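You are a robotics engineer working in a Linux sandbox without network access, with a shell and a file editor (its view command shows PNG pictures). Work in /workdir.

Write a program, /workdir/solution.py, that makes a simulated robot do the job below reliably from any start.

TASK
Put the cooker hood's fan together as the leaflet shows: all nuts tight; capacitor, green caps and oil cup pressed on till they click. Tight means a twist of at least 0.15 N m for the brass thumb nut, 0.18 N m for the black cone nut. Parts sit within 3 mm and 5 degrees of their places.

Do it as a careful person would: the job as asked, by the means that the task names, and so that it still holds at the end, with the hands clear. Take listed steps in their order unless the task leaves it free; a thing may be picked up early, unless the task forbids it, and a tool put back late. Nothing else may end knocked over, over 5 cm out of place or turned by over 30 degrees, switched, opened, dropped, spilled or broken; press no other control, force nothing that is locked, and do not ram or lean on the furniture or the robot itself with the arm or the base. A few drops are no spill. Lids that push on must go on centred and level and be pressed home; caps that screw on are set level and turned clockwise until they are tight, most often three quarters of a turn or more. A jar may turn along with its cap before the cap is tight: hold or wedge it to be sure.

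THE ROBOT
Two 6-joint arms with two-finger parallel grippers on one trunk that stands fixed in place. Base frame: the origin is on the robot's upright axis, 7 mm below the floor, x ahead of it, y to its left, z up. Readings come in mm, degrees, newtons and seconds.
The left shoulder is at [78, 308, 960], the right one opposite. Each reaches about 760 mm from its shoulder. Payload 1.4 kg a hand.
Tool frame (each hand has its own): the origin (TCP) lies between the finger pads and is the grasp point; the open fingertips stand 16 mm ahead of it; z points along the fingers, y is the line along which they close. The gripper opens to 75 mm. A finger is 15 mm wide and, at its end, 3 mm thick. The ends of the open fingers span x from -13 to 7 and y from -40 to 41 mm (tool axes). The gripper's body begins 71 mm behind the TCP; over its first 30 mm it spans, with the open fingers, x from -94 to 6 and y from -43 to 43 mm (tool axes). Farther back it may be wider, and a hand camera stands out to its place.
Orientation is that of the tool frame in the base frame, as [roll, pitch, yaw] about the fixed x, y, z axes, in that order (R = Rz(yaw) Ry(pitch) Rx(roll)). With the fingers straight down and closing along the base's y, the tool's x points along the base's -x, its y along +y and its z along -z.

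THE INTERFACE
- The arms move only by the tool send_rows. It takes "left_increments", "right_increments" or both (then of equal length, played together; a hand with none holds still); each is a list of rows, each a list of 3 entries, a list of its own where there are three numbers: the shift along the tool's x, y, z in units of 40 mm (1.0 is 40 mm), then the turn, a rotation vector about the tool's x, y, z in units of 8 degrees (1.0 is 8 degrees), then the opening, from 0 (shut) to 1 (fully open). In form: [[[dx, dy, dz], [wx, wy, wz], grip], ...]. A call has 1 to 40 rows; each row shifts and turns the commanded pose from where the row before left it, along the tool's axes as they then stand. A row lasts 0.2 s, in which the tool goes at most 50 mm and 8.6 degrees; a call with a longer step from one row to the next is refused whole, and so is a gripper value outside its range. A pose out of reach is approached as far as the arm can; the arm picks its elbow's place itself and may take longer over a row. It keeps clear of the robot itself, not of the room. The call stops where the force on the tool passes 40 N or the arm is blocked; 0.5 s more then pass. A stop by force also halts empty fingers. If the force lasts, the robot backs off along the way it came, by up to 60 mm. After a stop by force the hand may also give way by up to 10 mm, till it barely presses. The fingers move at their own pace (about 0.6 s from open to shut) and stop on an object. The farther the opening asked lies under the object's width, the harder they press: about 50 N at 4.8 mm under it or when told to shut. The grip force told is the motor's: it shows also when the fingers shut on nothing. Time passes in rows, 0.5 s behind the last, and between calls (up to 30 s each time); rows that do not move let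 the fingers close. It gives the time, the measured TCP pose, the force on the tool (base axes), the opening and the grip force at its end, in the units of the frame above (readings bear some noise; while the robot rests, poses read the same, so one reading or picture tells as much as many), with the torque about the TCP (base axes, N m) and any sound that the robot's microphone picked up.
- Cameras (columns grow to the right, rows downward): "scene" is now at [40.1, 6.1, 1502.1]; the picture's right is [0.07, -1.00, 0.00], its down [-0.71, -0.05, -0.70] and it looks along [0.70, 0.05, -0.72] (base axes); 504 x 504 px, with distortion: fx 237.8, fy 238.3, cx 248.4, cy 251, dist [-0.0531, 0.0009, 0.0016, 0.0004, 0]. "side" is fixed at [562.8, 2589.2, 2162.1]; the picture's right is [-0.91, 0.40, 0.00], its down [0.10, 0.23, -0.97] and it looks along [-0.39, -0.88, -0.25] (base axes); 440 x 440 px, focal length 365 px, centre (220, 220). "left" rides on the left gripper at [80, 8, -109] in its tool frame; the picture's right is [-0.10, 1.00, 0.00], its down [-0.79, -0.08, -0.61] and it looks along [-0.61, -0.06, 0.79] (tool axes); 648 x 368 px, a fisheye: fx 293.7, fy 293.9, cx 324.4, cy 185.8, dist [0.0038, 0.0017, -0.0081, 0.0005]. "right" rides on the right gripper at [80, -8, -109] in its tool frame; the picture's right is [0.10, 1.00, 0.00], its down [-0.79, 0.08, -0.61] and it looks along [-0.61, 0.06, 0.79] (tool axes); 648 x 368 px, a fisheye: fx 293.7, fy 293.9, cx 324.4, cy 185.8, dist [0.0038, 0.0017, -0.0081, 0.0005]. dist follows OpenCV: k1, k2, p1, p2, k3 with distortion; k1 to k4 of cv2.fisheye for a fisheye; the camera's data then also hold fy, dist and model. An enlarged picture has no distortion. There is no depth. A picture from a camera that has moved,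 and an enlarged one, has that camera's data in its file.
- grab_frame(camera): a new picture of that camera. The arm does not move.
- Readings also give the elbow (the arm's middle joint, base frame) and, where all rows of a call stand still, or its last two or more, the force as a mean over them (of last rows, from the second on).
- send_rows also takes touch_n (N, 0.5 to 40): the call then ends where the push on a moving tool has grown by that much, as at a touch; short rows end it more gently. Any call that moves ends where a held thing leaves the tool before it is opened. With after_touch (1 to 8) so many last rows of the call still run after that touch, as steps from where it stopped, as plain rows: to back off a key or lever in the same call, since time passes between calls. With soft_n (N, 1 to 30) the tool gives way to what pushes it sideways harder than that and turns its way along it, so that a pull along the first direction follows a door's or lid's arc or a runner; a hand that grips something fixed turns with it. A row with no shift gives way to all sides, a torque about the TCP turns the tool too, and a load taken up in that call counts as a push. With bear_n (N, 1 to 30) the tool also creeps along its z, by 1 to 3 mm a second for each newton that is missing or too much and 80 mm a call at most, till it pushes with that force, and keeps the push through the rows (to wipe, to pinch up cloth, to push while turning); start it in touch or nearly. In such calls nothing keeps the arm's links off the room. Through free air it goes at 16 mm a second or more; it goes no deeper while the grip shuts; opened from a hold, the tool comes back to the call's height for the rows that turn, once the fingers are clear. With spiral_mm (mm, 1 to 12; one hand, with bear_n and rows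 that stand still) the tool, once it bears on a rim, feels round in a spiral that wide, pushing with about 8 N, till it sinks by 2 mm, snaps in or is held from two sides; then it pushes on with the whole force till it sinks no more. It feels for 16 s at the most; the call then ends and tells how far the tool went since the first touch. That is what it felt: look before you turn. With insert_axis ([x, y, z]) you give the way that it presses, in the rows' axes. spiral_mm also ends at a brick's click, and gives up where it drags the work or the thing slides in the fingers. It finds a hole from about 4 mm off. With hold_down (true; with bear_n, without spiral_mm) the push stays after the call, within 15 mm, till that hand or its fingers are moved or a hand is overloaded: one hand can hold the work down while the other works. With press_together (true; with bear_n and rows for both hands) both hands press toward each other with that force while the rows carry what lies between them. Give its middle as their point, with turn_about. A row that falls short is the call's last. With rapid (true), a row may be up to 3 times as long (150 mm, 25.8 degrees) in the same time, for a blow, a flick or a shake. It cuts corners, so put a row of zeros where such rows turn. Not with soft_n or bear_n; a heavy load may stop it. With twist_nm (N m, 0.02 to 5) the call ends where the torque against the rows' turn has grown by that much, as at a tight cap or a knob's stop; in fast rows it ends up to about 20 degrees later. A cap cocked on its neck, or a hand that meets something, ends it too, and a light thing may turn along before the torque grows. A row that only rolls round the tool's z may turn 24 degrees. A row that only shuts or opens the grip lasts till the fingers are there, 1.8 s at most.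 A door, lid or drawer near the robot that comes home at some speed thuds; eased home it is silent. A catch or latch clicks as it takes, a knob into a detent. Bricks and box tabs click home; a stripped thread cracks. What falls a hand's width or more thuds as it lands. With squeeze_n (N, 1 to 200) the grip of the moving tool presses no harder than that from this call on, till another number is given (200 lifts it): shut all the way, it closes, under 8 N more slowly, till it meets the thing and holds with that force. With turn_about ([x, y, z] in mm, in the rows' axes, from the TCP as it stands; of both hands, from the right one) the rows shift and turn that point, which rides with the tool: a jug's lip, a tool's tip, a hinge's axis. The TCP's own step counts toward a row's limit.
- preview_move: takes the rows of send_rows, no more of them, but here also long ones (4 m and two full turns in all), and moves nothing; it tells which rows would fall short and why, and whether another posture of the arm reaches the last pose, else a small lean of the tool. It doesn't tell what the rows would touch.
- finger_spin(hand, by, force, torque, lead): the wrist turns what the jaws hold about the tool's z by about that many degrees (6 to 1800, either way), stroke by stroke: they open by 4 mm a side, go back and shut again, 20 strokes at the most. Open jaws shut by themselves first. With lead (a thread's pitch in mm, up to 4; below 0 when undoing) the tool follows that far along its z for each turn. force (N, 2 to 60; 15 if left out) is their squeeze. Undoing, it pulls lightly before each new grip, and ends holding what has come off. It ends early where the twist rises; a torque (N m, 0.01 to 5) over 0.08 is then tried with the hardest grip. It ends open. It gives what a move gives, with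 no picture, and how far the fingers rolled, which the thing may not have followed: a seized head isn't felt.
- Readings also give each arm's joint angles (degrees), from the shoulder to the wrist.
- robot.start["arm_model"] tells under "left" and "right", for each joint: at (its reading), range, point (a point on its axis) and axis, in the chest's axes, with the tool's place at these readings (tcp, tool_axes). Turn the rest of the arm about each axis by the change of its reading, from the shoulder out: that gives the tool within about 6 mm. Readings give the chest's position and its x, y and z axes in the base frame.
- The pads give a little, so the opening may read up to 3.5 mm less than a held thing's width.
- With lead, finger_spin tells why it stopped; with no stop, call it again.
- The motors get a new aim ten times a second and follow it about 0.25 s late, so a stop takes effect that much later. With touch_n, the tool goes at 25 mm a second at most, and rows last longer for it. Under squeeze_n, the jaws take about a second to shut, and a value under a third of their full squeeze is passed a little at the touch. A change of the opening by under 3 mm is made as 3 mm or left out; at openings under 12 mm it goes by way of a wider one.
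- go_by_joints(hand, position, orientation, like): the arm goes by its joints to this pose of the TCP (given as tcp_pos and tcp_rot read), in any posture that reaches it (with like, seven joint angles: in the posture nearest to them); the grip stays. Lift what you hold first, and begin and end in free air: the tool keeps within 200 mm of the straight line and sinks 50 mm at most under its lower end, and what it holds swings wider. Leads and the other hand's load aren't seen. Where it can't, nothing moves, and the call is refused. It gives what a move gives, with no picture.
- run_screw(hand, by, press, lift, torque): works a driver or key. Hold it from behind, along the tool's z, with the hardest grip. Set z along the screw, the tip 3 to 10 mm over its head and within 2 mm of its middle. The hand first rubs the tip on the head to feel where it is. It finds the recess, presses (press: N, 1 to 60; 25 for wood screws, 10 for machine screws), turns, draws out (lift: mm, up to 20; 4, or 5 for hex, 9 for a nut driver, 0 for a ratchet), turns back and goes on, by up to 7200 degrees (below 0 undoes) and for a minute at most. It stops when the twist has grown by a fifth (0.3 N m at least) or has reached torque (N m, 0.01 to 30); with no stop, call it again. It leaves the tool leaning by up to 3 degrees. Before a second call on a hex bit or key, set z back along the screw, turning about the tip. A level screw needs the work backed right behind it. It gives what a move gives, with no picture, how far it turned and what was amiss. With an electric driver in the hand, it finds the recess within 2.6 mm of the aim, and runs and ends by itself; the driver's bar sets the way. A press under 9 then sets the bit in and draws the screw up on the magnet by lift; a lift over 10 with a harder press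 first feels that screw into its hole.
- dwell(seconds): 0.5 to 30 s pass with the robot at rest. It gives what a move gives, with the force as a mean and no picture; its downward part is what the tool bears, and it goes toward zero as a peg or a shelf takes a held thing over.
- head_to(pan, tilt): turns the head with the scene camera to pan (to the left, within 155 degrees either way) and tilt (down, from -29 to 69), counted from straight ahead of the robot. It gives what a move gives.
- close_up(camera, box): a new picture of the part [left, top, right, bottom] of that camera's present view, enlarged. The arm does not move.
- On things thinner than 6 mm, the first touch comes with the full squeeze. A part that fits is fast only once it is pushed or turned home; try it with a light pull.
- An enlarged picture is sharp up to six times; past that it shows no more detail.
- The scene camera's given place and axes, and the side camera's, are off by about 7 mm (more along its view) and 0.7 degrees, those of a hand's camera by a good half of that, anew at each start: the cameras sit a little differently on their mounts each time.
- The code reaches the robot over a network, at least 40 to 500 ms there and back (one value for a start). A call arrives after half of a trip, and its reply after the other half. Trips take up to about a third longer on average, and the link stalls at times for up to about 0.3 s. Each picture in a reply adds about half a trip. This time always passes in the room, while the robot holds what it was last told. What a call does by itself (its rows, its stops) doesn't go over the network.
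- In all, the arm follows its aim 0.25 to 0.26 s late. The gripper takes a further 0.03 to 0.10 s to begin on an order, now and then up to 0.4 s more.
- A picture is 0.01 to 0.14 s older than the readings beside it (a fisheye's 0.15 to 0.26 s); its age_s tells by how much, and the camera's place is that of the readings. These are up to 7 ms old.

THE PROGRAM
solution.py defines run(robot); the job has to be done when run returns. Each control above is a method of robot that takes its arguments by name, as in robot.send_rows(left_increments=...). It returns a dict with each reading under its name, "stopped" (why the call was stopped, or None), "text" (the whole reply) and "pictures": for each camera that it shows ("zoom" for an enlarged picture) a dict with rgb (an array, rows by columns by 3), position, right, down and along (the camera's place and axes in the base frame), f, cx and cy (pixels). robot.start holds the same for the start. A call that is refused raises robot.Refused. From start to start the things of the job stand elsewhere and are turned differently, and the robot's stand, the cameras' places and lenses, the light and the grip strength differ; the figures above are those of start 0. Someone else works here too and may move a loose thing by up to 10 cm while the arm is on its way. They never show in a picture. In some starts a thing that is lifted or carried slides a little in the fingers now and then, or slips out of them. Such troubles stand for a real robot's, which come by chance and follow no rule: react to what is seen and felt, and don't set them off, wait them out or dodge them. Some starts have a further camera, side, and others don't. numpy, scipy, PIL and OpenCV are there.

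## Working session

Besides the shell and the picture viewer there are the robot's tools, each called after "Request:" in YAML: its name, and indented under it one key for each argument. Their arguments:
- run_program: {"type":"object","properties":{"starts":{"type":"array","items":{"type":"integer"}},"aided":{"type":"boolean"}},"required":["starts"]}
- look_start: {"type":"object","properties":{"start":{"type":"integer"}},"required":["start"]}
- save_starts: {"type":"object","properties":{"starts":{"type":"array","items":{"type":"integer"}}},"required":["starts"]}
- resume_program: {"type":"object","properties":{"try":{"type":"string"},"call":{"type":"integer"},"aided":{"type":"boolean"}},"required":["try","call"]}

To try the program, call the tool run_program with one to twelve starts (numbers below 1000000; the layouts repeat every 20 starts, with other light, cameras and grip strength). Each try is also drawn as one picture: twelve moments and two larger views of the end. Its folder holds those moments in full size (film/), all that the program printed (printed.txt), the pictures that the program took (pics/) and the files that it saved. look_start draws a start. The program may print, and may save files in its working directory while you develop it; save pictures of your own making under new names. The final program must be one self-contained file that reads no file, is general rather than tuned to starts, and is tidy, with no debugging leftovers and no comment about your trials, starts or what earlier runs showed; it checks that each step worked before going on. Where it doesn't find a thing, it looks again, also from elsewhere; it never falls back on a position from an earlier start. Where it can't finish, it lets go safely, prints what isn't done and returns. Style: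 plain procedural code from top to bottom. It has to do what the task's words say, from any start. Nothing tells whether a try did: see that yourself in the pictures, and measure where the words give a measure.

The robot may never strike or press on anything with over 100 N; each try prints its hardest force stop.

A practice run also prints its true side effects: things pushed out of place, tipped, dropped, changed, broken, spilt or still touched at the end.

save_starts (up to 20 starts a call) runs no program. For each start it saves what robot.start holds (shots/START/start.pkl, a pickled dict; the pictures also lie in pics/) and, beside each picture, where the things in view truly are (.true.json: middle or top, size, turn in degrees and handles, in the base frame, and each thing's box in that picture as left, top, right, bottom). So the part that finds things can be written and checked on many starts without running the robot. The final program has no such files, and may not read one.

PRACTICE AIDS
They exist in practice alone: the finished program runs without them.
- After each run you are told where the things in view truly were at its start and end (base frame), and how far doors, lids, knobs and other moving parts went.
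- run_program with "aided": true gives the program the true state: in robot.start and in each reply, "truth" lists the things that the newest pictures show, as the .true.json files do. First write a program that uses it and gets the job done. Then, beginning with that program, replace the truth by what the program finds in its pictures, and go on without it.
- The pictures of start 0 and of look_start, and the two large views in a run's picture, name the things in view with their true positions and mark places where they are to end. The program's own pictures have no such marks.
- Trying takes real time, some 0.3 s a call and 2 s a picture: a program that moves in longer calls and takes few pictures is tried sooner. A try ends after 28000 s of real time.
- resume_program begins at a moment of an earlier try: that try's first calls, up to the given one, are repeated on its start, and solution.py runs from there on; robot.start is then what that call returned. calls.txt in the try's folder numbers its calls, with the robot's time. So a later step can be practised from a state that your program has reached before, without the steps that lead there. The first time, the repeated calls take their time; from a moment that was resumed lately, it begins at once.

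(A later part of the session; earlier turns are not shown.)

```bash
cd /workdir && cat src/m4_paths.py src/m5_vision.py
```

```text
# ------------------------------------------------------------ keeping clear

# The gripper's body, its motor and wrist, the camera's stalk and the camera.
HAND_BOXES = np.array([[(-96, -45, -103), (8, 45, -66)], [(-79, -35, -215), (-9, 35, -101)],
                       [(-12, -15, -128), (80, 15, -112)],
                       [(78, -23, -139), (98, 23, -100)], [(69, -23, -129), (107, 23, -109)]], float)
FINGER_DEPTHS = np.array([0, 3, 8, 14, 27.6, 56, 66, 73, 87])           # back from the tip
FINGER_THICKNESS = np.array([2.3, 3, 3.9, 4.9, 7.3, 19.4, 23.6, 27, 27])
FINGER_BACK = np.array([-6.3, -8.4, -11.8, -16, -25.3, -45, -59, -93, -93])
FINGER_TIP = 16.0
HOME = np.array([-25.0, -15, 100, 75, 90, 0])
BODY_CORNERS = np.vstack([box_corners(box) for box in HAND_BOXES])
FINGER_CORNERS = np.array([(x, y, FINGER_TIP - depth)
                           for depth, thickness, back in zip(FINGER_DEPTHS, FINGER_THICKNESS, FINGER_BACK)
                           for x in (7, 0, back) for y in (0, thickness)])


def finger_corners(width, side):
    return (FINGER_CORNERS + (0, width / 2, 0)) * (1, side, 1)


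def gap_to_hand(points, width):
    """Least distance from the hand to points given in the tool's frame."""
    points = points[(np.abs(points - (5, 0, -100)) < (130, 95, 145)).all(axis=1)]
    if not len(points):
        return 25.0
    x, out, depth = points[:, 0], np.abs(points[:, 1]) - width / 2, FINGER_TIP - points[:, 2]
    fingers = np.max([-depth, x - 7, (np.interp(depth, FINGER_DEPTHS, FINGER_BACK) - x) * 0.82, -out,
                      out - np.interp(depth, FINGER_DEPTHS, FINGER_THICKNESS), depth - 87], axis=0)
    boxes = np.maximum(HAND_BOXES[:, :1] - points, points - HAND_BOXES[:, 1:]).max(axis=2)
    return min(fingers.min(), boxes.min())


def gap_to_robot(points):
    """Least distance to the room that the robot keeps free round its crossbar and its shoulders."""
    x, y, z = points[:, 0], np.abs(points[:, 1]) - 300, points[:, 2]
    crossbar = np.sqrt((x - 30) ** 2 + np.maximum(y, 0) ** 2 + (z - 800) ** 2).min() - 200
    return min(crossbar, np.sqrt((x - 60) ** 2 + y ** 2 + (z - 920) ** 2).min() - 110)


def slabs():
    """The low things that lie on the table, each as its pose and its far top corner."""
    return WORLD['mats'] + [(WORLD['plate']['pose'], PLATE_SLAB)]


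def gap_to_ground(points):
    """Least distance to table, mats and plate; from above, 2 mm closer counts as the same."""
    gap = points[:, 2].min() - WORLD['table'] + 2
    for frame, corner in slabs():
        local = apply(invert(frame), points)
        beside = (np.abs(local[:, :2]) - corner[:2]).max(axis=1)
        gap = min(gap, np.maximum(beside, local[:, 2] - corner[2] + 2).min())
    return gap


def pose_of(thing):
    """A fitted part rides with the plate."""
    return WORLD['plate']['pose'] @ thing['seat'] if 'seat' in thing else thing['pose']


def middle_of(thing):
    return apply(pose_of(thing), SHAPES[thing['kind']]['centre'])


def reach_to(hand, thing):
    return length((middle_of(thing) - shoulder(hand))[:2])


def things(*but):
    """All known things that no hand holds."""
    left_out = [id(thing) for thing in but] + [id(arm['part']) for arm in ARM.values()]
    return [thing for thing in [WORLD['plate']] + WORLD['parts'] if id(thing) not in left_out]


def obstacles(*but, near=None):
    skins = [apply(pose_of(thing), SHAPES[thing['kind']]['skin']) for thing in things(*but)]
    points = np.vstack(skins + [WORLD['walls']])
    return points if near is None else points[np.linalg.norm(points - near, axis=1) < 230]


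def clearance(tool, width, points, load=None):
    """Least distance of the hand, and of its load (shape and hold), from everything."""
    local = apply(invert(tool), points)
    corners = apply(tool, np.vstack([BODY_CORNERS, finger_corners(width, 1), finger_corners(width, -1)]))
    gap = min(gap_to_hand(local, width), gap_to_ground(corners), gap_to_robot(corners))
    if load:
        shape, hold = load
        x, y, z = apply(invert(hold), local).T
        around = np.max([np.hypot(x, y) - shape['girth'], -z, z - shape['height']], axis=0)
        gap = min(gap, around.min(initial=99), gap_to_ground(apply(tool @ hold, shape['skin'][::5])))
    return gap


def load_of(hand):
    part = ARM[hand]['part']
    return part and (SHAPES[part['kind']], ARM[hand]['hold'])


def stepping_stones(hand, q):
    """Postures above and nearer than q, through which a path may go."""
    tool = tool_at(hand, q)
    outward = rot_z(-SIDE[hand] * q[0])
    stones = [np.r_[q[0], -5, 85, 60, 90, q[5] / 2], np.r_[q[0], HOME[1:]]]
    for rise, back in ((30, 0), (70, 0), (120, 0), (50, 60), (130, 60), (200, 40), (200, 130)):
        for pitch in (0, 8, 16, 28, 45):
            leaning = turned_about(tool, tool[:3, 3], rotation_of(-pitch * outward[:, 1]))
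            stone = joints_for(hand, shifted(leaning, rise * UP - back * outward[:, 0]), 2)
            if stone is not None:
                stones.append(stone)
                break
    return stones


def find_path(hand, goal, margin):
    """The shortest clear way over stepping stones, as joint-space corners, or None."""
    arm = ARM[hand]
    points, load, width = obstacles(), load_of(hand), max(arm['width'], arm['opening'])
    nodes = [arm['q'], goal] + stepping_stones(hand, arm['q']) + stepping_stones(hand, goal)
    frames = [tool_at(hand, q) for q in nodes]
    ends = [(frame[:3, 3], clearance(frame, width, points, load) - 1) for frame in frames[:2]]

    def span(i, j):
        step = difference(frames[i], frames[j])
        return length(step[:3]) + 2 * length(step[3:])

    def is_clear(i, j):
        for q in np.linspace(nodes[i], nodes[j], 2 + int(span(i, j) / 14))[1:]:
            tool = tool_at(hand, q)
            needed = min([margin] + [gap + 0.2 * length(tool[:3, 3] - end) for end, gap in ends])
            if clearance(tool, width, points, load) < needed:
                return False
        return True

    queue, reached = [(0.0, 0.0, [0])], set()
    while queue:
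        _, cost, route = heapq.heappop(queue)
        here = route[-1]
        if here in reached or (here and not is_clear(route[-2], here)):
            continue
        if here == 1:
            return [nodes[i] for i in route]
        reached.add(here)
        for there in set(range(len(nodes))) - reached:
            total = cost + span(here, there) + 20
            heapq.heappush(queue, (total + span(there, 1), total, route + [there]))
    return None


def travel(hand, goal):
    """Takes an arm to these joint angles, clear of all known things and of the other arm."""
    if goal is not HOME and np.abs(ARM[OTHER[hand]]['q'] - HOME).max() > 10:
        travel(OTHER[hand], HOME)
    corners = find_path(hand, goal, 22) or find_path(hand, goal, 8)
    if not corners: note('NO PATH', hand, ARM[hand]['q'], goal)  #DEV
    return bool(corners) and follow(hand, paced(hand, corners, 40))


def park():
    for hand in SIDE:
        if np.abs(ARM[hand]['q'] - HOME).max() > 10:
            travel(hand, HOME)
# ------------------------------------------------------------------- seeing

FISHEYE_FOCAL, FISHEYE_CENTRE, FISHEYE_SIZE = 293.8, np.array([324.0, 185.0]), np.array([648, 368])


def camera_now(hand):
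    return tool_now(hand) @ camera_mount(hand, ARM[hand]['calibration'])


def take_view(hand, centre, half):
    """An enlarged picture of a square of the hand camera's frame."""
    half = min(max(half, 54), 184)
    centre = np.clip(centre, half, FISHEYE_SIZE - half)
    box = [int(round(edge)) for edge in np.r_[centre - half, centre + half]]
    picture = WORLD['robot'].close_up(camera=hand, box=box)['pictures']['zoom']
    DEV['calls'] += 1  #DEV
    axes = np.array([picture['right'], picture['down'], picture['along']]).T
    q = inverse(hand, pose(axes, picture['position']) @ invert(CAMERA_MOUNT[hand]))
    if q is not None:
        store_joints(hand, q)
    view = {'rgb': picture['rgb'], 'focal': picture['f'], 'centre': np.array([picture['cx'], picture['cy']]) - 0.5,
            'hand': hand, 'q': ARM[hand]['q'], 'camera': camera_now(hand)}
    view['free'] = free_pixels(view, tool_now(hand), ARM[hand]['width'])
    DEV['n'] += 1; view['n'] = DEV['n']; view['width'] = ARM[hand]['width']; view['tool'] = tool_now(hand)  #DEV
    pickle.dump({k: (v if k != 'rgb' else cv2.imencode('.jpg', v, [1, 96, cv2.IMWRITE_JPEG_SAMPLING_FACTOR, cv2.IMWRITE_JPEG_SAMPLING_FACTOR_444])[1]) for k, v in view.items() if k != 'free'}, open('view%03d.pkl' % DEV['n'], 'wb'))  #DEV
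    return view


def photograph(hand, point, radius):
    """An enlarged picture of a ball in space."""
    seen = apply(invert(camera_now(hand)), point)
    centre = FISHEYE_CENTRE + FISHEYE_FOCAL * math.atan2(length(seen[:2]), seen[2]) * unit(seen[:2])
    return take_view(hand, centre, FISHEYE_FOCAL * math.atan(radius / length(seen)))


def project(view, points):
    seen = apply(invert(view['camera']), points)
    return seen[..., :2] / np.maximum(seen[..., 2:], 1) * view['focal'] + view['centre']


def back_project(view, pixel, height):
    ray = view['camera'][:3, :3] @ np.r_[(pixel - view['centre']) / view['focal'], 1]
    return view['camera'][:3, 3] + ray * (height - view['camera'][2, 3]) / min(ray[2], -0.05)


def free_pixels(view, tool, width):
    """Marks what the hand's own fingers and body leave uncovered."""
    free = np.zeros(view['rgb'].shape[:2], np.uint8)
    free[2:-2, 2:-2] = 1
    border = int(view['focal'] * (0.012 if WORLD['mats'] else 0.04))
    pieces = [finger_corners(width, side)[rows] for side in (1, -1) for rows in (slice(30), slice(24, 42), slice(36, 54))]
    for corners in pieces + [box_corners(HAND_BOXES[0])]:
        hull = cv2.convexHull(project(view, apply(tool, corners)).astype(np.int32))
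        cv2.fillConvexPoly(free, hull, 0)
        cv2.polylines(free, [hull], True, 0, 2 * border + 1)
    return free


def is_free(view, pixels):
    cells = np.clip(np.round(pixels).astype(int), 0, np.array(view['free'].shape[::-1]) - 1)
    return view['free'][cells[..., 1], cells[..., 0]] > 0


# Each colour's log red/green, log blue/green and log brightness, and how much each may vary.
COLOURS = {'wood': ((0.26, -0.27, 4.85), (0.05, 0.06, 0.6)), 'yellow': ((0.13, -0.51, 5.03), (0.05, 0.09, 0.5)),
           'orange': ((0.39, -0.38, 4.97), (0.05, 0.06, 0.4)), 'grey': ((0.02, -0.04, 4.95), (0.08, 0.08, 0.7)),
           'black': ((0.0, 0.01, 4.35), (0.08, 0.08, 0.35)), 'white': ((0.04, -0.07, 5.35), (0.07, 0.07, 0.25)),
           'red': ((0.81, -0.12, 4.55), (0.15, 0.1, 0.6)), 'green': ((-0.6, -0.5, 4.65), (0.2, 0.2, 0.6)),
           'blue': ((-0.35, 0.4, 4.65), (0.2, 0.2, 0.6)), 'brass': ((0.26, -0.82, 4.45), (0.08, 0.14, 0.4)),
           'brown': ((0.44, -0.58, 4.6), (0.08, 0.1, 0.3)), 'slate': ((-0.01, 0.0, 4.4), (0.1, 0.15, 0.35))}


def colours(view):
    """The picture at half size in log colours, balanced on the table and the mats."""
    if 'colours' not in view:
        logs = np.log(cv2.resize(view['rgb'], None, fx=0.5, fy=0.5, interpolation=cv2.INTER_AREA) + np.float32(8))
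        image = cv2.transform(logs, np.array([[1, -1, 0], [0, -1, 1], [1 / 3] * 3]))
        sample = image[::4, ::4][view['free'][::8, ::8] > 0]
        ground = np.array([COLOURS[name][0] for name in ('wood', 'yellow', 'orange', 'grey')])
        casts = np.array(list(itertools.product(np.arange(-0.09, 0.1, 0.03), repeat=2)))
        misses = np.linalg.norm((sample[::5, None] - ground)[None, ..., :2] - casts[:, None, None], axis=3).min(axis=2)
        cast = casts[(np.minimum(misses, 0.06).mean(axis=1) + 0.1 * np.hypot(*casts.T)).argmin()]
        offsets = sample[:, None] - ground[:3]
        near = offsets[np.linalg.norm(offsets[..., :2] - cast, axis=2) < 0.05]
        view['colours'] = image - np.float32(np.median(near, axis=0) if len(near) > 150 else np.r_[cast, 0])
        view['cast'] = cast  #DEV
    return view['colours']


def likeness(view, colour):
    """How much each free pixel of the half-size picture is of this colour."""
    middle, sigma = np.float32(COLOURS[colour])
    misses = cv2.transform(np.square((colours(view) - middle) / sigma), np.ones((1, 3)))
    return np.exp(-0.5 * misses) * view['free'][::2, ::2]


def gradients(view):
    if 'gradients' not in view:
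        image = 20 * np.sqrt(cv2.GaussianBlur(view['rgb'].astype(np.float32), (0, 0), 0.9) + 10)
        view['gradients'] = [cv2.Sobel(image, -1, 1, 0, scale=0.125), cv2.Sobel(image, -1, 0, 1, scale=0.125)]
    return view['gradients']


def edge_maps(view):
    """Edge strength in each of eight directions, at a quarter of the picture's size."""
    if 'edge_maps' not in view:
        gx, gy = gradients(view)
        xx, yy, xy = [cv2.pyrDown(cv2.transform(product, np.ones((1, 3)))) for product in (gx * gx, gy * gy, gx * gy)]
        view['edge_maps'] = []
        for angle in np.arange(8) * math.pi / 8:
            c, s = math.cos(angle), math.sin(angle)
            power = xx * (c * c) + yy * (s * s) + xy * (2 * c * s)
            strength = power / (power + 8) * np.square(np.square(power / (xx + yy + 1e-6)))
            coarse = cv2.dilate(strength, np.ones((3, 3), np.uint8))[::2, ::2]
            view['edge_maps'].append(cv2.GaussianBlur(coarse, (0, 0), 0.7))
    return view['edge_maps']


def hidden_by(shape, frame, points, eye):
    """Which points this solid hides from the eye."""
    back = np.linalg.inv(frame)
    points, eye = apply(back, points), apply(back, eye)
    far = np.linalg.norm(eye - points, axis=1, keepdims=True)
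    rays = (eye - points) / far
    near = np.linalg.norm(np.cross(shape['centre'] - points, rays), axis=1) < shape['size']
    p, d, far = points[near], rays[near], far[near]
    level = shape['cones'][:, 3] == shape['cones'][:, 5]
    with np.errstate(all='ignore'):
        x, y, r0, z0, r1, _ = shape['cones'][level].T
        t = (z0 - p[:, 2:]) / d[:, 2:]
        r = np.hypot(p[:, :1] + t * d[:, :1] - x, p[:, 1:2] + t * d[:, 1:2] - y)
        hit = ((t > 0.6) & (t < far) & ((r - r0) * (r - r1) < 0)).any(axis=1)
        x, y, r0, z0, r1, z1 = shape['cones'][~level].T
        slope = (r1 - r0) / (z1 - z0)
        x, y, r = p[:, :1] - x, p[:, 1:2] - y, r0 + slope * (p[:, 2:] - z0) - 0.02
        a = d[:, :1] ** 2 + d[:, 1:2] ** 2 - (slope * d[:, 2:]) ** 2
        b = x * d[:, :1] + y * d[:, 1:2] - r * slope * d[:, 2:]
        root = np.sqrt(b * b - a * (x * x + y * y - r * r))
        for t in ((root - b) / a, (-root - b) / a):
            z = p[:, 2:] + t * d[:, 2:]
            hit |= ((t > 0.6) & (t < far) & ((z - z0) * (z - z1) < 0)).any(axis=1)
        for low, high, turn in shape['blocks']:
            t0, t1 = (low + 0.02 - p @ turn) / (d @ turn), (high - 0.02 - p @ turn) / (d @ turn)
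            enter, leave = np.minimum(t0, t1).max(axis=1), np.maximum(t0, t1).min(axis=1)
            hit |= (leave > enter) & (leave > 0.6) & (enter < far[:, 0])
    near[near] = hit
    return near


def edges_of(shape, frame, eye):
    """Points and tangents of a solid's creases and of its silhouette from the eye."""
    eye = apply(np.linalg.inv(frame), eye)
    x, y, radius, z, slope, rise = shape['walls'].T
    cosine = (radius + slope * (eye[2] - z)) / (np.hypot(eye[0] - x, eye[1] - y) + 1e-6)
    points, tangents = [shape['creases']], [shape['tangents']]
    for side in (1, -1):
        angle = np.arctan2(eye[1] - y, eye[0] - x) + side * np.arccos(np.clip(cosine, -1, 1))
        c, s, real = np.cos(angle), np.sin(angle), np.abs(cosine) < 1
        points.append(np.c_[x + radius * c, y + radius * s, z][real])
        tangents.append(np.c_[slope * c * rise, slope * s * rise, rise][real])
    return apply(frame, np.vstack(points)), np.vstack(tangents) @ frame[:3, :3].T


def outline(view, model, frame, blockers=()):
    """The visible edges of a model (shapes with their poses in it): points, pixels, normals, lengths."""
    eye = view['camera'][:3, 3]
    solids = [(shape, frame @ seat) for shape, seat in model]
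    points, tangents = map(np.vstack, zip(*[edges_of(shape, at, eye) for shape, at in solids]))
    shown = np.flatnonzero(is_free(view, project(view, points)))
    for shape, at in list(blockers) + solids[::-1]:
        shown = shown[~hidden_by(shape, at, points[shown], eye)]
    points, pixels = points[shown], project(view, points[shown])
    along = project(view, points + 0.01 * tangents[shown]) - pixels
    lengths = np.linalg.norm(along, axis=1) + 1e-9
    return points, pixels, along[:, ::-1] * (1, -1) / lengths[:, None], 100 * lengths


def edges_across(view, pixels, normals, reach):
    """Offsets and strengths of the picture's edges along each normal."""
    steps = np.arange(-reach - 1, reach + 2)
    where = (pixels[:, None] + steps[:, None] * normals[:, None]).astype(np.float32)
    gx, gy = [cv2.remap(gradient, where, None, cv2.INTER_LINEAR) for gradient in gradients(view)]
    power = np.square(gx * normals[:, None, :1] + gy * normals[:, None, 1:]).sum(axis=2)
    strength = power / (power + 4) * (power / ((gx * gx + gy * gy).sum(axis=2) + 1e-6)) ** 4
    size = np.sqrt(power)
    a, b, c = size[:, :-2], size[:, 1:-1], size[:, 2:]
    offsets = steps[1:-1] + np.clip(0.5 * (a - c) / np.minimum(a - 2 * b + c, -1e-6), -0.5, 0.5)
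    return offsets, np.where((b >= a) & (b > c), strength[:, 1:-1], 0)


def pixel_rates(view, points):
    """How each point's pixel moves with the point."""
    axes = view['camera'][:3, :3].T
    seen = apply(invert(view['camera']), points)[..., None]
    return (axes[:2] - seen[..., :2, :] / seen[..., 2:, :] * axes[2]) * view['focal'] / seen[..., 2:, :]


def align(view, model, frame, doubt, blockers=()):
    """Slides the model's outline over the picture to where it matches best."""
    points, pixels, normals, lengths = outline(view, model, frame, blockers)
    if len(points) < 10:
        return frame, 0.0
    rates = pixel_rates(view, points.mean(axis=0))
    scatter = rates @ doubt[:3, :3] @ rates.T + 4 * np.eye(2)
    reach = min(45, 1 + int(0.6 * math.sqrt(scatter.diagonal().max())))
    maps = [np.pad(strength, reach + 1) for strength in edge_maps(view)]
    votes = np.zeros((2 * reach + 1, 2 * reach + 1), np.float32)
    bins = np.round(np.arctan2(normals[:, 1], normals[:, 0]) * 8 / math.pi).astype(int) % 8
    for (x, y), direction in zip((np.round(pixels / 4).astype(int) + 1).tolist(), bins.tolist()):
        votes += maps[direction][y:y + 2 * reach + 1, x:x + 2 * reach + 1]
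    shifts = 4.0 * (np.indices(votes.shape)[::-1].reshape(2, -1).T - reach)
    scores = votes.ravel() / len(points) - 0.008 * (shifts @ np.linalg.inv(scatter) * shifts).sum(axis=1)
    best = shifts[scores.argmax()]
    return shifted(frame, doubt[:3, :3] @ rates.T @ np.linalg.solve(scatter, best)), scores.max()


def fit(view, model, expected, doubt, blockers=(), start=None, widths=(4, 2.5, 1.5, 1.0)):
    """Fits a model's pose to the picture's edges, given the expected pose and its covariance.

    The result's score is the share of the model's edges that the picture shows.
    """
    frame = align(view, model, expected, doubt, blockers)[0] if start is None else start
    middle = pose(np.eye(3), model[0][0]['centre'])
    trust = np.linalg.inv(doubt)
    for width in widths:
        points, pixels, normals, lengths = outline(view, model, frame, blockers)
        if len(points) < 10:
            return {'pose': expected, 'doubt': doubt, 'score': 0.0, 'support': 0.0}
        local = apply(invert(frame), points)
        offsets, strengths = edges_across(view, pixels, normals, int(3 * width) + 1)
        lengths = np.minimum(lengths, 15)
        for _ in range(4):
            points, pivot = apply(frame, local), (frame @ middle)[:3, 3]
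            misses = offsets - ((project(view, points) - pixels) * normals).sum(axis=1, keepdims=True)
            odds = strengths * np.exp(-0.5 * np.square(misses / width))
            total = odds.sum(axis=1)
            weights = total / (total + 0.25) * lengths / max(15, lengths.sum() / 80) / width
            slopes = np.einsum('ni,nij->nj', normals, pixel_rates(view, points))
            slopes = np.c_[slopes, np.radians(np.cross(points - pivot, slopes))]
            firmness = slopes.T @ (slopes * weights[:, None]) + trust
            pull = slopes.T @ (weights * (odds * misses).sum(axis=1) / (total + 1e-9))
            step = np.linalg.solve(firmness, pull + trust @ difference(expected @ middle, frame @ middle))
            frame = shifted(turned_about(frame, pivot, rotation_of(step[3:])), step[:3])
    found = (strengths * np.exp(-0.5 * np.square(misses / 1.5))).max(axis=1)
    return {'pose': frame, 'doubt': np.linalg.inv(firmness), 'score': found @ lengths / lengths.sum(),
            'support': (found - 0.25) @ lengths}


def model_of(kind):
    return [(SHAPES[kind], np.eye(4))]


def blockers_for(hand, *but):
    """The solids that may stand between this hand's camera and what it looks at."""
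    solids = [(SHAPES[thing['kind']], pose_of(thing)) for thing in things(*but)]
    load = load_of(hand)
    return solids + ([(load[0], tool_now(hand) @ load[1])] if load else [])


def viewpoints(hand, point, nearest, farthest, count, askew=10):
    """Random postures from which the hand's camera has a point in its open field."""
    random = WORLD['random']
    back = invert(camera_mount(hand, ARM[hand]['calibration']))
    bearing = heading(point - shoulder(hand))
    found = []
    for _ in range(60 * count):
        gaze = (rot_z(bearing + random.uniform(-60, 60)) @ rot_y(180 - random.uniform(12, 62))
                @ rot_z(90 + random.uniform(-2, 2) * askew))
        axes = gaze @ rot_x(-random.uniform(4, 20)) @ rot_y(random.uniform(-askew, askew))
        q = joints_for(hand, pose(axes, point - gaze[:, 2] * random.uniform(nearest, farthest)) @ back, 3)
        if q is not None:
            found.append(q)
        if len(found) == count:
            break
    return found
def show(view, label, *items):  #DEV
    image = view['rgb'][..., ::-1].copy()  #DEV
    for model, frame, *rest in items:  #DEV
        for u in outline(view, model, frame, *rest)[1]: cv2.circle(image, tuple(np.round(u * 8).astype(int)), 10, (255, 0, 255), -1, cv2.LINE_AA, 3)  #DEV
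    image = image[::-1, ::-1].copy()  #DEV
    for colour, thick in (((0, 0, 0), 6), ((255, 255, 255), 2)): cv2.putText(image, '%d %s' % (view['n'], label), (8, 634), 0, 1.1, colour, thick)  #DEV
    if DEV['save']: cv2.imwrite('v%03d.jpg' % view['n'], image)  #DEV
    return image  #DEV
```

```bash
cd /workdir && cat src/m8_handle.py
```

```text
# ------------------------------------------------------ picking and setting down

# For each kind: the width that is gripped, the height of the pads on the part,
# the least height of the fingertips, and the squeeze in newtons.
GRIPS = {'capacitor': (18, 20, 14, 200), 'rubber mount': (20, 6, 2, 12), 'motor': (52, 18, 9, 200),
         'thumb nut': (22, 12.5, 4, 30), 'spacer': (18, 6, 2, 30), 'impeller': (24, 11, 6.6, 200),
         'cone nut': (27.5, 8, 2, 30), 'housing': (3, 116, 111.6, 200), 'green cap': (16, 9, 2.5, 30),
         'grease guard': (36, 35, 31.1, 200), 'oil cup': (46, 13, 4, 30)}
COLLAR_RADIUS = 51.5
AZIMUTHS = range(0, 360, 15)
UPRIGHT_TILTS = (12, 18, 6, 24, 0, 30, 36, 42, 48, 54, -12, -24, -36)


def is_endwise(kind, grasp):
    """A grasp is its azimuth, its tilt and a side: of the housing's collar, or of another part's two ends."""
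    return kind != 'housing' and grasp[2] != 0


def facing(kind, grasp):
    return rot_z(grasp[0]) @ rot_x(90 * grasp[2] * is_endwise(kind, grasp))


def grasp_pose(kind, grasp):
    """The tool's pose in the part's frame."""
    _, tilt, side = grasp
    _, height, floor, _ = GRIPS[kind]
    axes = facing(kind, grasp) @ rot_y(-tilt) @ FINGERS_DOWN
    if is_endwise(kind, grasp):
        return pose(axes, SHAPES[kind]['centre'] - axes @ PAD)
    tips = 6 * abs(axes[2, 2]) + 6.3 * abs(axes[2, 0])
    if abs(tilt) < 70:
        height = max(height, floor + tips)
    elif abs(tilt) > 110:
        height = min(height, SHAPES[kind]['height'] - 2 - tips)
    return pose(axes, height * UP + side * COLLAR_RADIUS * axes[:, 1] - axes @ PAD)


def grip_width(kind, grasp):
    if is_endwise(kind, grasp):
        return SHAPES[kind]['height']
    return 32 if kind == 'capacitor' and grasp[0] % 180 else GRIPS[kind][0]


def open_width(kind, grasp):
    return grip_width(kind, grasp) + (20 if kind == 'housing' else 12)


def posture_cost(hand, tools, width, points, least=3.5):
    """How awkward these poses of the tool are, or None where one is out of reach or touches something."""
    joints = list(itertools.takewhile(lambda q: q is not None, (joints_for(hand, tool, 1) for tool in tools)))
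    if len(joints) < len(tools):
        return None
    if min(clearance(tool, width, points) for tool in tools) < least:
        return None
    gap = min(gap_to_hand(apply(invert(tool), points), width + 4) for tool in tools)
    return 1.5 * max(0, 10 - min(map(room_in_joints, joints))) + 2 * max(0, 8 - gap) + 0.04 * abs(joints[0][5])


def levelled(part):
    """A round part's frame, spun about its axis so that its y is level."""
    frame = part['pose']
    if part['kind'] in YAW_PERIOD or abs(frame[2, 2]) > 0.997:
        return frame
    return frame @ pose(rot_z(heading(frame[2])))


def picking_pose(kind, frame, grasp):
    """The tool's pose on a loose part, raised by what the fingertips need; None if that is too much."""
    tool = frame @ grasp_pose(kind, grasp)
    tips = np.vstack([finger_corners(width, side)[:12] for side in (1, -1)
                      for width in (grip_width(kind, grasp), open_width(kind, grasp))])
    by_curved_sides = kind != 'capacitor' and abs(frame[2, 2]) < 0.7 and not is_endwise(kind, grasp)
    highest = min(apply(tool, PAD)[2] + (-1 if by_curved_sides else 4.5), apply(frame, SHAPES[kind]['skin'])[:, 2].max() - 4)
    for rise in np.arange(0, max(highest - apply(tool, tips)[:, 2].min(), 0.1), 0.5):
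        if gap_to_ground(apply(shifted(tool, rise * UP), tips)) > 3.6:
            return shifted(tool, rise * UP)
    return None


def pick_cost(hand, kind, frame, grasp, points):
    nominal = frame @ grasp_pose(kind, grasp)
    if abs(nominal[2, 1]) > 0.45 or joints_for(hand, nominal) is None:
        return None
    if is_endwise(kind, grasp) and frame[2, :3] @ facing(kind, grasp)[:, 0] > -0.8:
        return None
    tool = picking_pose(kind, frame, grasp)
    if tool is None:
        return None
    tools = [shifted(tool, rise * UP) for rise in (0, 12, 28)]
    cost = posture_cost(hand, tools, open_width(kind, grasp), points, 2.3 if kind in BIG_KINDS else 3.5)
    return cost and (cost + 2 * (tool - nominal)[2, 3] + 0.3 * abs(angle_between(tool[:3, 0], UP) - 102)
                     + 15 * abs(tool[2, 1]) + 10 * is_endwise(kind, grasp))


def grasps_of(kind, tilts):
    azimuths = range(0, 360, 90) if kind == 'capacitor' else AZIMUTHS
    sides = (1, -1) if kind == 'housing' else (0,)
    endwise = itertools.product((0, 90, 180, 270), [tilt for tilt in tilts if tilt > 0], (1, -1))
    return list(itertools.product(azimuths, tilts, sides)) + list(endwise) * (90 in tilts)


def picks(hand, part, frame, tilts, *but):
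    """The grasps with which this hand can take a part that lies at frame, the best first."""
    points = obstacles(*but, *[part] * (part['kind'] not in BIG_KINDS), near=frame[:3, 3])
    costs = [(pick_cost(hand, part['kind'], frame, grasp, points), grasp) for grasp in grasps_of(part['kind'], tilts)]
    return sorted(item for item in costs if item[0] is not None)


def sight_part(hand, part, extra):
    """Refines a loose part's pose from where the hand is now; tells whether it is there."""
    kind = part['kind']
    view, blockers = photograph(hand, middle_of(part), SHAPES[kind]['size'] + 12), blockers_for(hand, part)
    found = fit(view, model_of(kind), part['pose'], part['doubt'] + extra, blockers, widths=(7, 4, 2.5, 1.5, 1))
    note('sight part', view['n'], found['score'], difference(found['pose'], part['pose']))  #DEV
    show(view, 'part %.2f' % found['score'], (model_of(kind), found['pose'], blockers))  #DEV
    if found['score'] > 0.45:
        part['pose'], part['doubt'] = found['pose'], found['doubt']
    return found['score'] > 0.45


def in_base_axes(tool, doubt):
    axes = np.kron(np.eye(2), tool[:3, :3])
    return axes @ doubt @ axes.T


def sight_load(hand, view):
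    """Measures how the part sits in the fingers, where it may have slid or turned."""
    arm = ARM[hand]
    tool, model = tool_now(hand), model_of(arm['part']['kind'])
    expected, blockers = tool @ arm['hold'], blockers_for(hand)[:-1]
    found = fit(view, model, expected, in_base_axes(tool, spread(0.6, 0.4, 0.6, 0.6, 1.5, 0.6)), blockers, expected)
    if found['score'] < arm['sharpness'] - 0.08:
        doubt = in_base_axes(tool, spread(3, 0.5, 3, 2, 6, 2))
        turned = [turned_about(expected, apply(tool, PAD), rotation_of(turn * tool[:3, 1])) for turn in (-16, -8, 0, 8, 16)]
        fits = [fit(view, model, frame, doubt, blockers, widths=(9, 6, 4, 2.5, 1.5, 1)) for frame in turned]
        best = max(fits, key=lambda other: other['support'])
        found = best if best['score'] > found['score'] + 0.04 else found
    note('load', view['n'], found['score'], difference(invert(tool) @ found['pose'], arm['hold']))  #DEV
    arm['hold'], arm['sharpness'] = invert(tool) @ found['pose'], found['score']
    return found['score'] > 0.35


def photograph_load(hand):
    shape, hold = load_of(hand)
    return photograph(hand, apply(tool_now(hand) @ hold, 0.4 * shape['centre']), 1.1 * shape['size'] + 16)


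def is_holding(hand):
    """Whether the part is still between the fingers. If not, it is taken to lie below them."""
    arm = ARM[hand]
    if arm['part'] and abs(arm['width'] - arm['held_width']) > min(3.5, 0.6 * arm['held_width']):
        note('LOST', arm['part']['kind'], arm['width'], arm['held_width'])  #DEV
        let_go(hand, 12)
    return arm['part'] is not None


def close_on(hand, part, width, squeeze):
    """Shuts the jaws on a part, and tells whether they hold something of this width."""
    arm = ARM[hand]
    set_jaws(hand, 0, squeeze)
    note('closed', part['kind'], arm['width'], width)  #DEV
    if not max(0.6, width - 4.5) < arm['width'] < width + 2.5:
        set_jaws(hand, width + 12)
        return False
    arm.update(part=part, hold=invert(tool_now(hand)) @ pose_of(part), held_width=arm['width'], sharpness=0.75)
    return True


def let_go(hand, extra):
    arm = ARM[hand]
    part, arm['part'] = arm['part'], None
    part['pose'], part['doubt'] = tool_now(hand) @ arm['hold'], spread(1, 1, 1, 3, 3, 3)
    set_jaws(hand, arm['held_width'] + extra)


def rise(hand, height, speed=12):
    return glide(hand, shifted(tool_now(hand), height * UP), speed)


def lift(hand, height):
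    """Raises the hand, and learns a big part's weight from how far the arm falls short."""
    part, goal = ARM[hand]['part'], shifted(tool_now(hand), height * UP)
    wanted = joints_for(hand, goal, -2.5)
    for _ in range(3):
        glide(hand, goal)
        if wanted is None or part is None or part['kind'] not in BIG_KINDS:
            break
        sag = sag_per_newton(hand, wanted)
        extra = sag @ (wanted - ARM[hand]['q']) / (sag @ sag)
        part['weight'] = min(max(part.get('weight', 0) + extra, 0), 10)
        note('weight', part['weight'], wanted - ARM[hand]['q'], sag)  #DEV
        if extra < 1.5:
            break


def take_hold(hand, part, grasp):
    """Grips a part where it lies; tells whether the hand has it."""
    arm, kind = ARM[hand], part['kind']
    note('PICK', hand, kind, grasp, part['pose'][:3, 3])  #DEV
    arm['opening'] = open_width(kind, grasp)
    grip = invert(part['pose']) @ picking_pose(kind, part['pose'], grasp)
    if not travel(hand, joints_for(hand, shifted(part['pose'] @ grip, 28 * UP))):
        return False
    if not sight_part(hand, part, spread(2, 2, 1, 1, 1, 1)):
        return False
    arrived = glide(hand, part['pose'] @ grip, 8)
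    trim(hand, part['pose'] @ grip, 1)
    if arrived and sight_part(hand, part, spread(1, 1, 0.3, 0.5, 0.5, 0.5)):
        trim(hand, part['pose'] @ grip, 0.8)
        note('at grasp', difference(part['pose'] @ grip, tool_now(hand)))  #DEV
        if close_on(hand, part, grip_width(kind, grasp), GRIPS[kind][3]):
            pads = apply(arm['hold'] @ grip, PAD)
            squared = turned_about(arm['hold'], pads, swing((arm['hold'] @ grip)[:3, 1], (0, 1, 0)))
            arm['hold'] = shifted(squared, (0, -pads[1], 0))
            view = photograph_load(hand)
            sight_load(hand, view)
            show(view, 'held', (model_of(kind), tool_now(hand) @ arm['hold']))  #DEV
            return True
    rise(hand, 28)
    return False


def pick(hand, part, grasp):
    if take_hold(hand, part, grasp):
        lift(hand, 28)
    return is_holding(hand)


def free_spots(part, hands):
    """Flat places with room for a part, those that suit these hands first."""
    shape = SHAPES[part['kind']]
    girth = shape['girth' if part['kind'] in BIG_KINDS else 'size']
    foot = min(girth, 81)
    points = obstacles(part)
    needed = np.where(points[:, 2] > WORLD['table'] + 55, girth, foot)
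    spots = []
    for depth in np.arange(WORLD['edge'], WORLD['foot'][1], 25):
        for across in np.arange(WORLD['right'] - 125, WORLD['left'], 25):
            spot = apply(WORLD['bench'], (depth, across, 0))
            room = (np.hypot(*(points - spot).T[:2]) - needed).min()
            levels = levels_near(spot, foot + 12)
            off_plate = np.abs(apply(invert(WORLD['plate']['pose']), spot)[:2]).max() > PLATE_SLAB[0]
            if room > 22 and len(levels) == 1 and off_plate and abs(across) > 130 + girth and on_bench(spot, foot + 45):
                strain = sum(abs(length((spot - shoulder(hand))[:2]) - 370) for hand in hands)
                spots.append((strain - 2 * min(room, 90), (*spot[:2], levels[0])))
    chosen = []
    for _, spot in sorted(spots):
        if all(math.dist(spot, other) > 45 for other in chosen):
            chosen.append(np.array(spot))
    return chosen[:14]


def setting_down(hand, part, grasp, quarters, spots, wanted):
    """Where a part in this grasp can be set down so that wanted holds: the tool's pose, or None.

    quarters is 0 for upright, 1 or -1 for on its side, and 2 or -2 for upside down.
    """
    kind = part['kind']
    tilt = grasp[1]
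    exact = tilt - 90 * quarters
    pitches = [pitch for pitch in dict.fromkeys((exact, min(max(exact, -35), 46)))
               if abs(pitch - exact) < (3 if kind in BIG_KINDS else 14) and -46 < pitch < 70]
    if is_endwise(kind, grasp) and quarters != 1:
        return None
    grip, centre = grasp_pose(kind, grasp), SHAPES[kind]['centre']
    for spot, pitch in itertools.product(spots, pitches):
        points = obstacles(part, near=spot)
        for yaw in heading(spot - shoulder(hand)) + np.array([0, 25, -25, 50, -50, 75, -75, 100, -100]):
            released, resting = [rot_z(yaw) @ rot_y(angle) @ facing(kind, grasp).T for angle in (tilt - pitch, 90 * quarters)]
            tool = pose(released, spot + resting_height(kind, released) * UP - released @ centre) @ grip
            frame = pose(resting, spot + resting_height(kind, resting) * UP - resting @ centre)
            cost = posture_cost(hand, [shifted(tool, height * UP) for height in (2.5, 30)], open_width(kind, grasp), points)
            if cost is not None and cost < 12 and wanted(frame):
                return tool @ invert(grip)
    return None


def set_down(hand, frame):
    """Sets the held part down at frame and lets go of it."""
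    arm = ARM[hand]
    note('SET DOWN', hand, frame[:3, 3], tilt_of(frame))  #DEV
    skin = SHAPES[arm['part']['kind']]['skin']
    level = apply(frame, skin)[:, 2].min()
    above = joints_for(hand, shifted(frame @ invert(arm['hold']), 22 * UP), -3)
    if above is None or not travel(hand, above) or not is_holding(hand):
        return
    sight_load(hand, photograph_load(hand))
    for _ in range(2):
        tool = tool_now(hand)
        corners = np.vstack([BODY_CORNERS, finger_corners(arm['width'], 1), finger_corners(arm['width'], -1)])
        drop = min(apply(tool @ arm['hold'], skin)[:, 2].min() - level, gap_to_ground(apply(tool, corners)) - 2.5)
        if drop > 4:
            rise(hand, 1 - drop, 6)
        else:
            trim(hand, shifted(tool, -drop * UP), 0.6, 2)
    let_go(hand, 12)
    rise(hand, 30)


def tilts_near(frame):
    return [tilt for tilt in range(-174, 181, 6) if abs(abs(tilt) - tilt_of(frame)) < 56]


def regrasp(part, placers, wanted):
    """Takes a part and sets it down nearer to upright, or else where it is easier to get at."""
    frame = part['pose'] = levelled(part)
    lying = round(tilt_of(frame) / 90)
    options = {hand: picks(hand, part, frame, tilts_near(frame)) for hand in SIDE}

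    def can_be_turned_up(at):
        tilts = (48, 54, -48, -42) if tilt_of(at) < 135 else (144, 138, -138, -132)
        return any(picks(hand, part, at, tilts) for hand in placers)

    aims = [(0, wanted), (1, can_be_turned_up), (2, can_be_turned_up)][:lying + 1] + [(lying, lambda at: True)]
    for turns, suits in aims:
        for hand in sorted(SIDE, key=lambda hand: options[hand][:1] or [(999,)]):
            spots = free_spots(part, {hand, placers[0]}) if options[hand] else []
            best = {grasp[1:]: (cost, grasp) for cost, grasp in reversed(options[hand])}
            for _, grasp in sorted(best.values()):
                target = setting_down(hand, part, grasp, turns if grasp[1] > 0 else -turns, spots, suits)
                if target is not None:
                    if pick(hand, part, grasp):
                        set_down(hand, target)
                    return True
    note('NO REGRASP', part['kind'], {hand: len(options[hand]) for hand in SIDE})  #DEV
    return False


def move_away(part):
    hands = sorted(SIDE, key=lambda hand: reach_to(hand, part))
    return not inspect(part) or regrasp(part, hands, lambda at: length((at - part['pose'])[:2, 3]) > 90)


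def make_room_for(part):
    """Moves the loose neighbour that keeps most grasps off a part."""
    frame = levelled(part)

    def grasps_without(other):
        return sum(len(picks(hand, part, frame, tilts_near(frame), other)) for hand in SIDE)

    others = [other for other in things(part, WORLD['plate'])
              if 'seat' not in other and length(middle_of(other) - middle_of(part)) < 230]
    return bool(others) and move_away(max(others, key=grasps_without))
```

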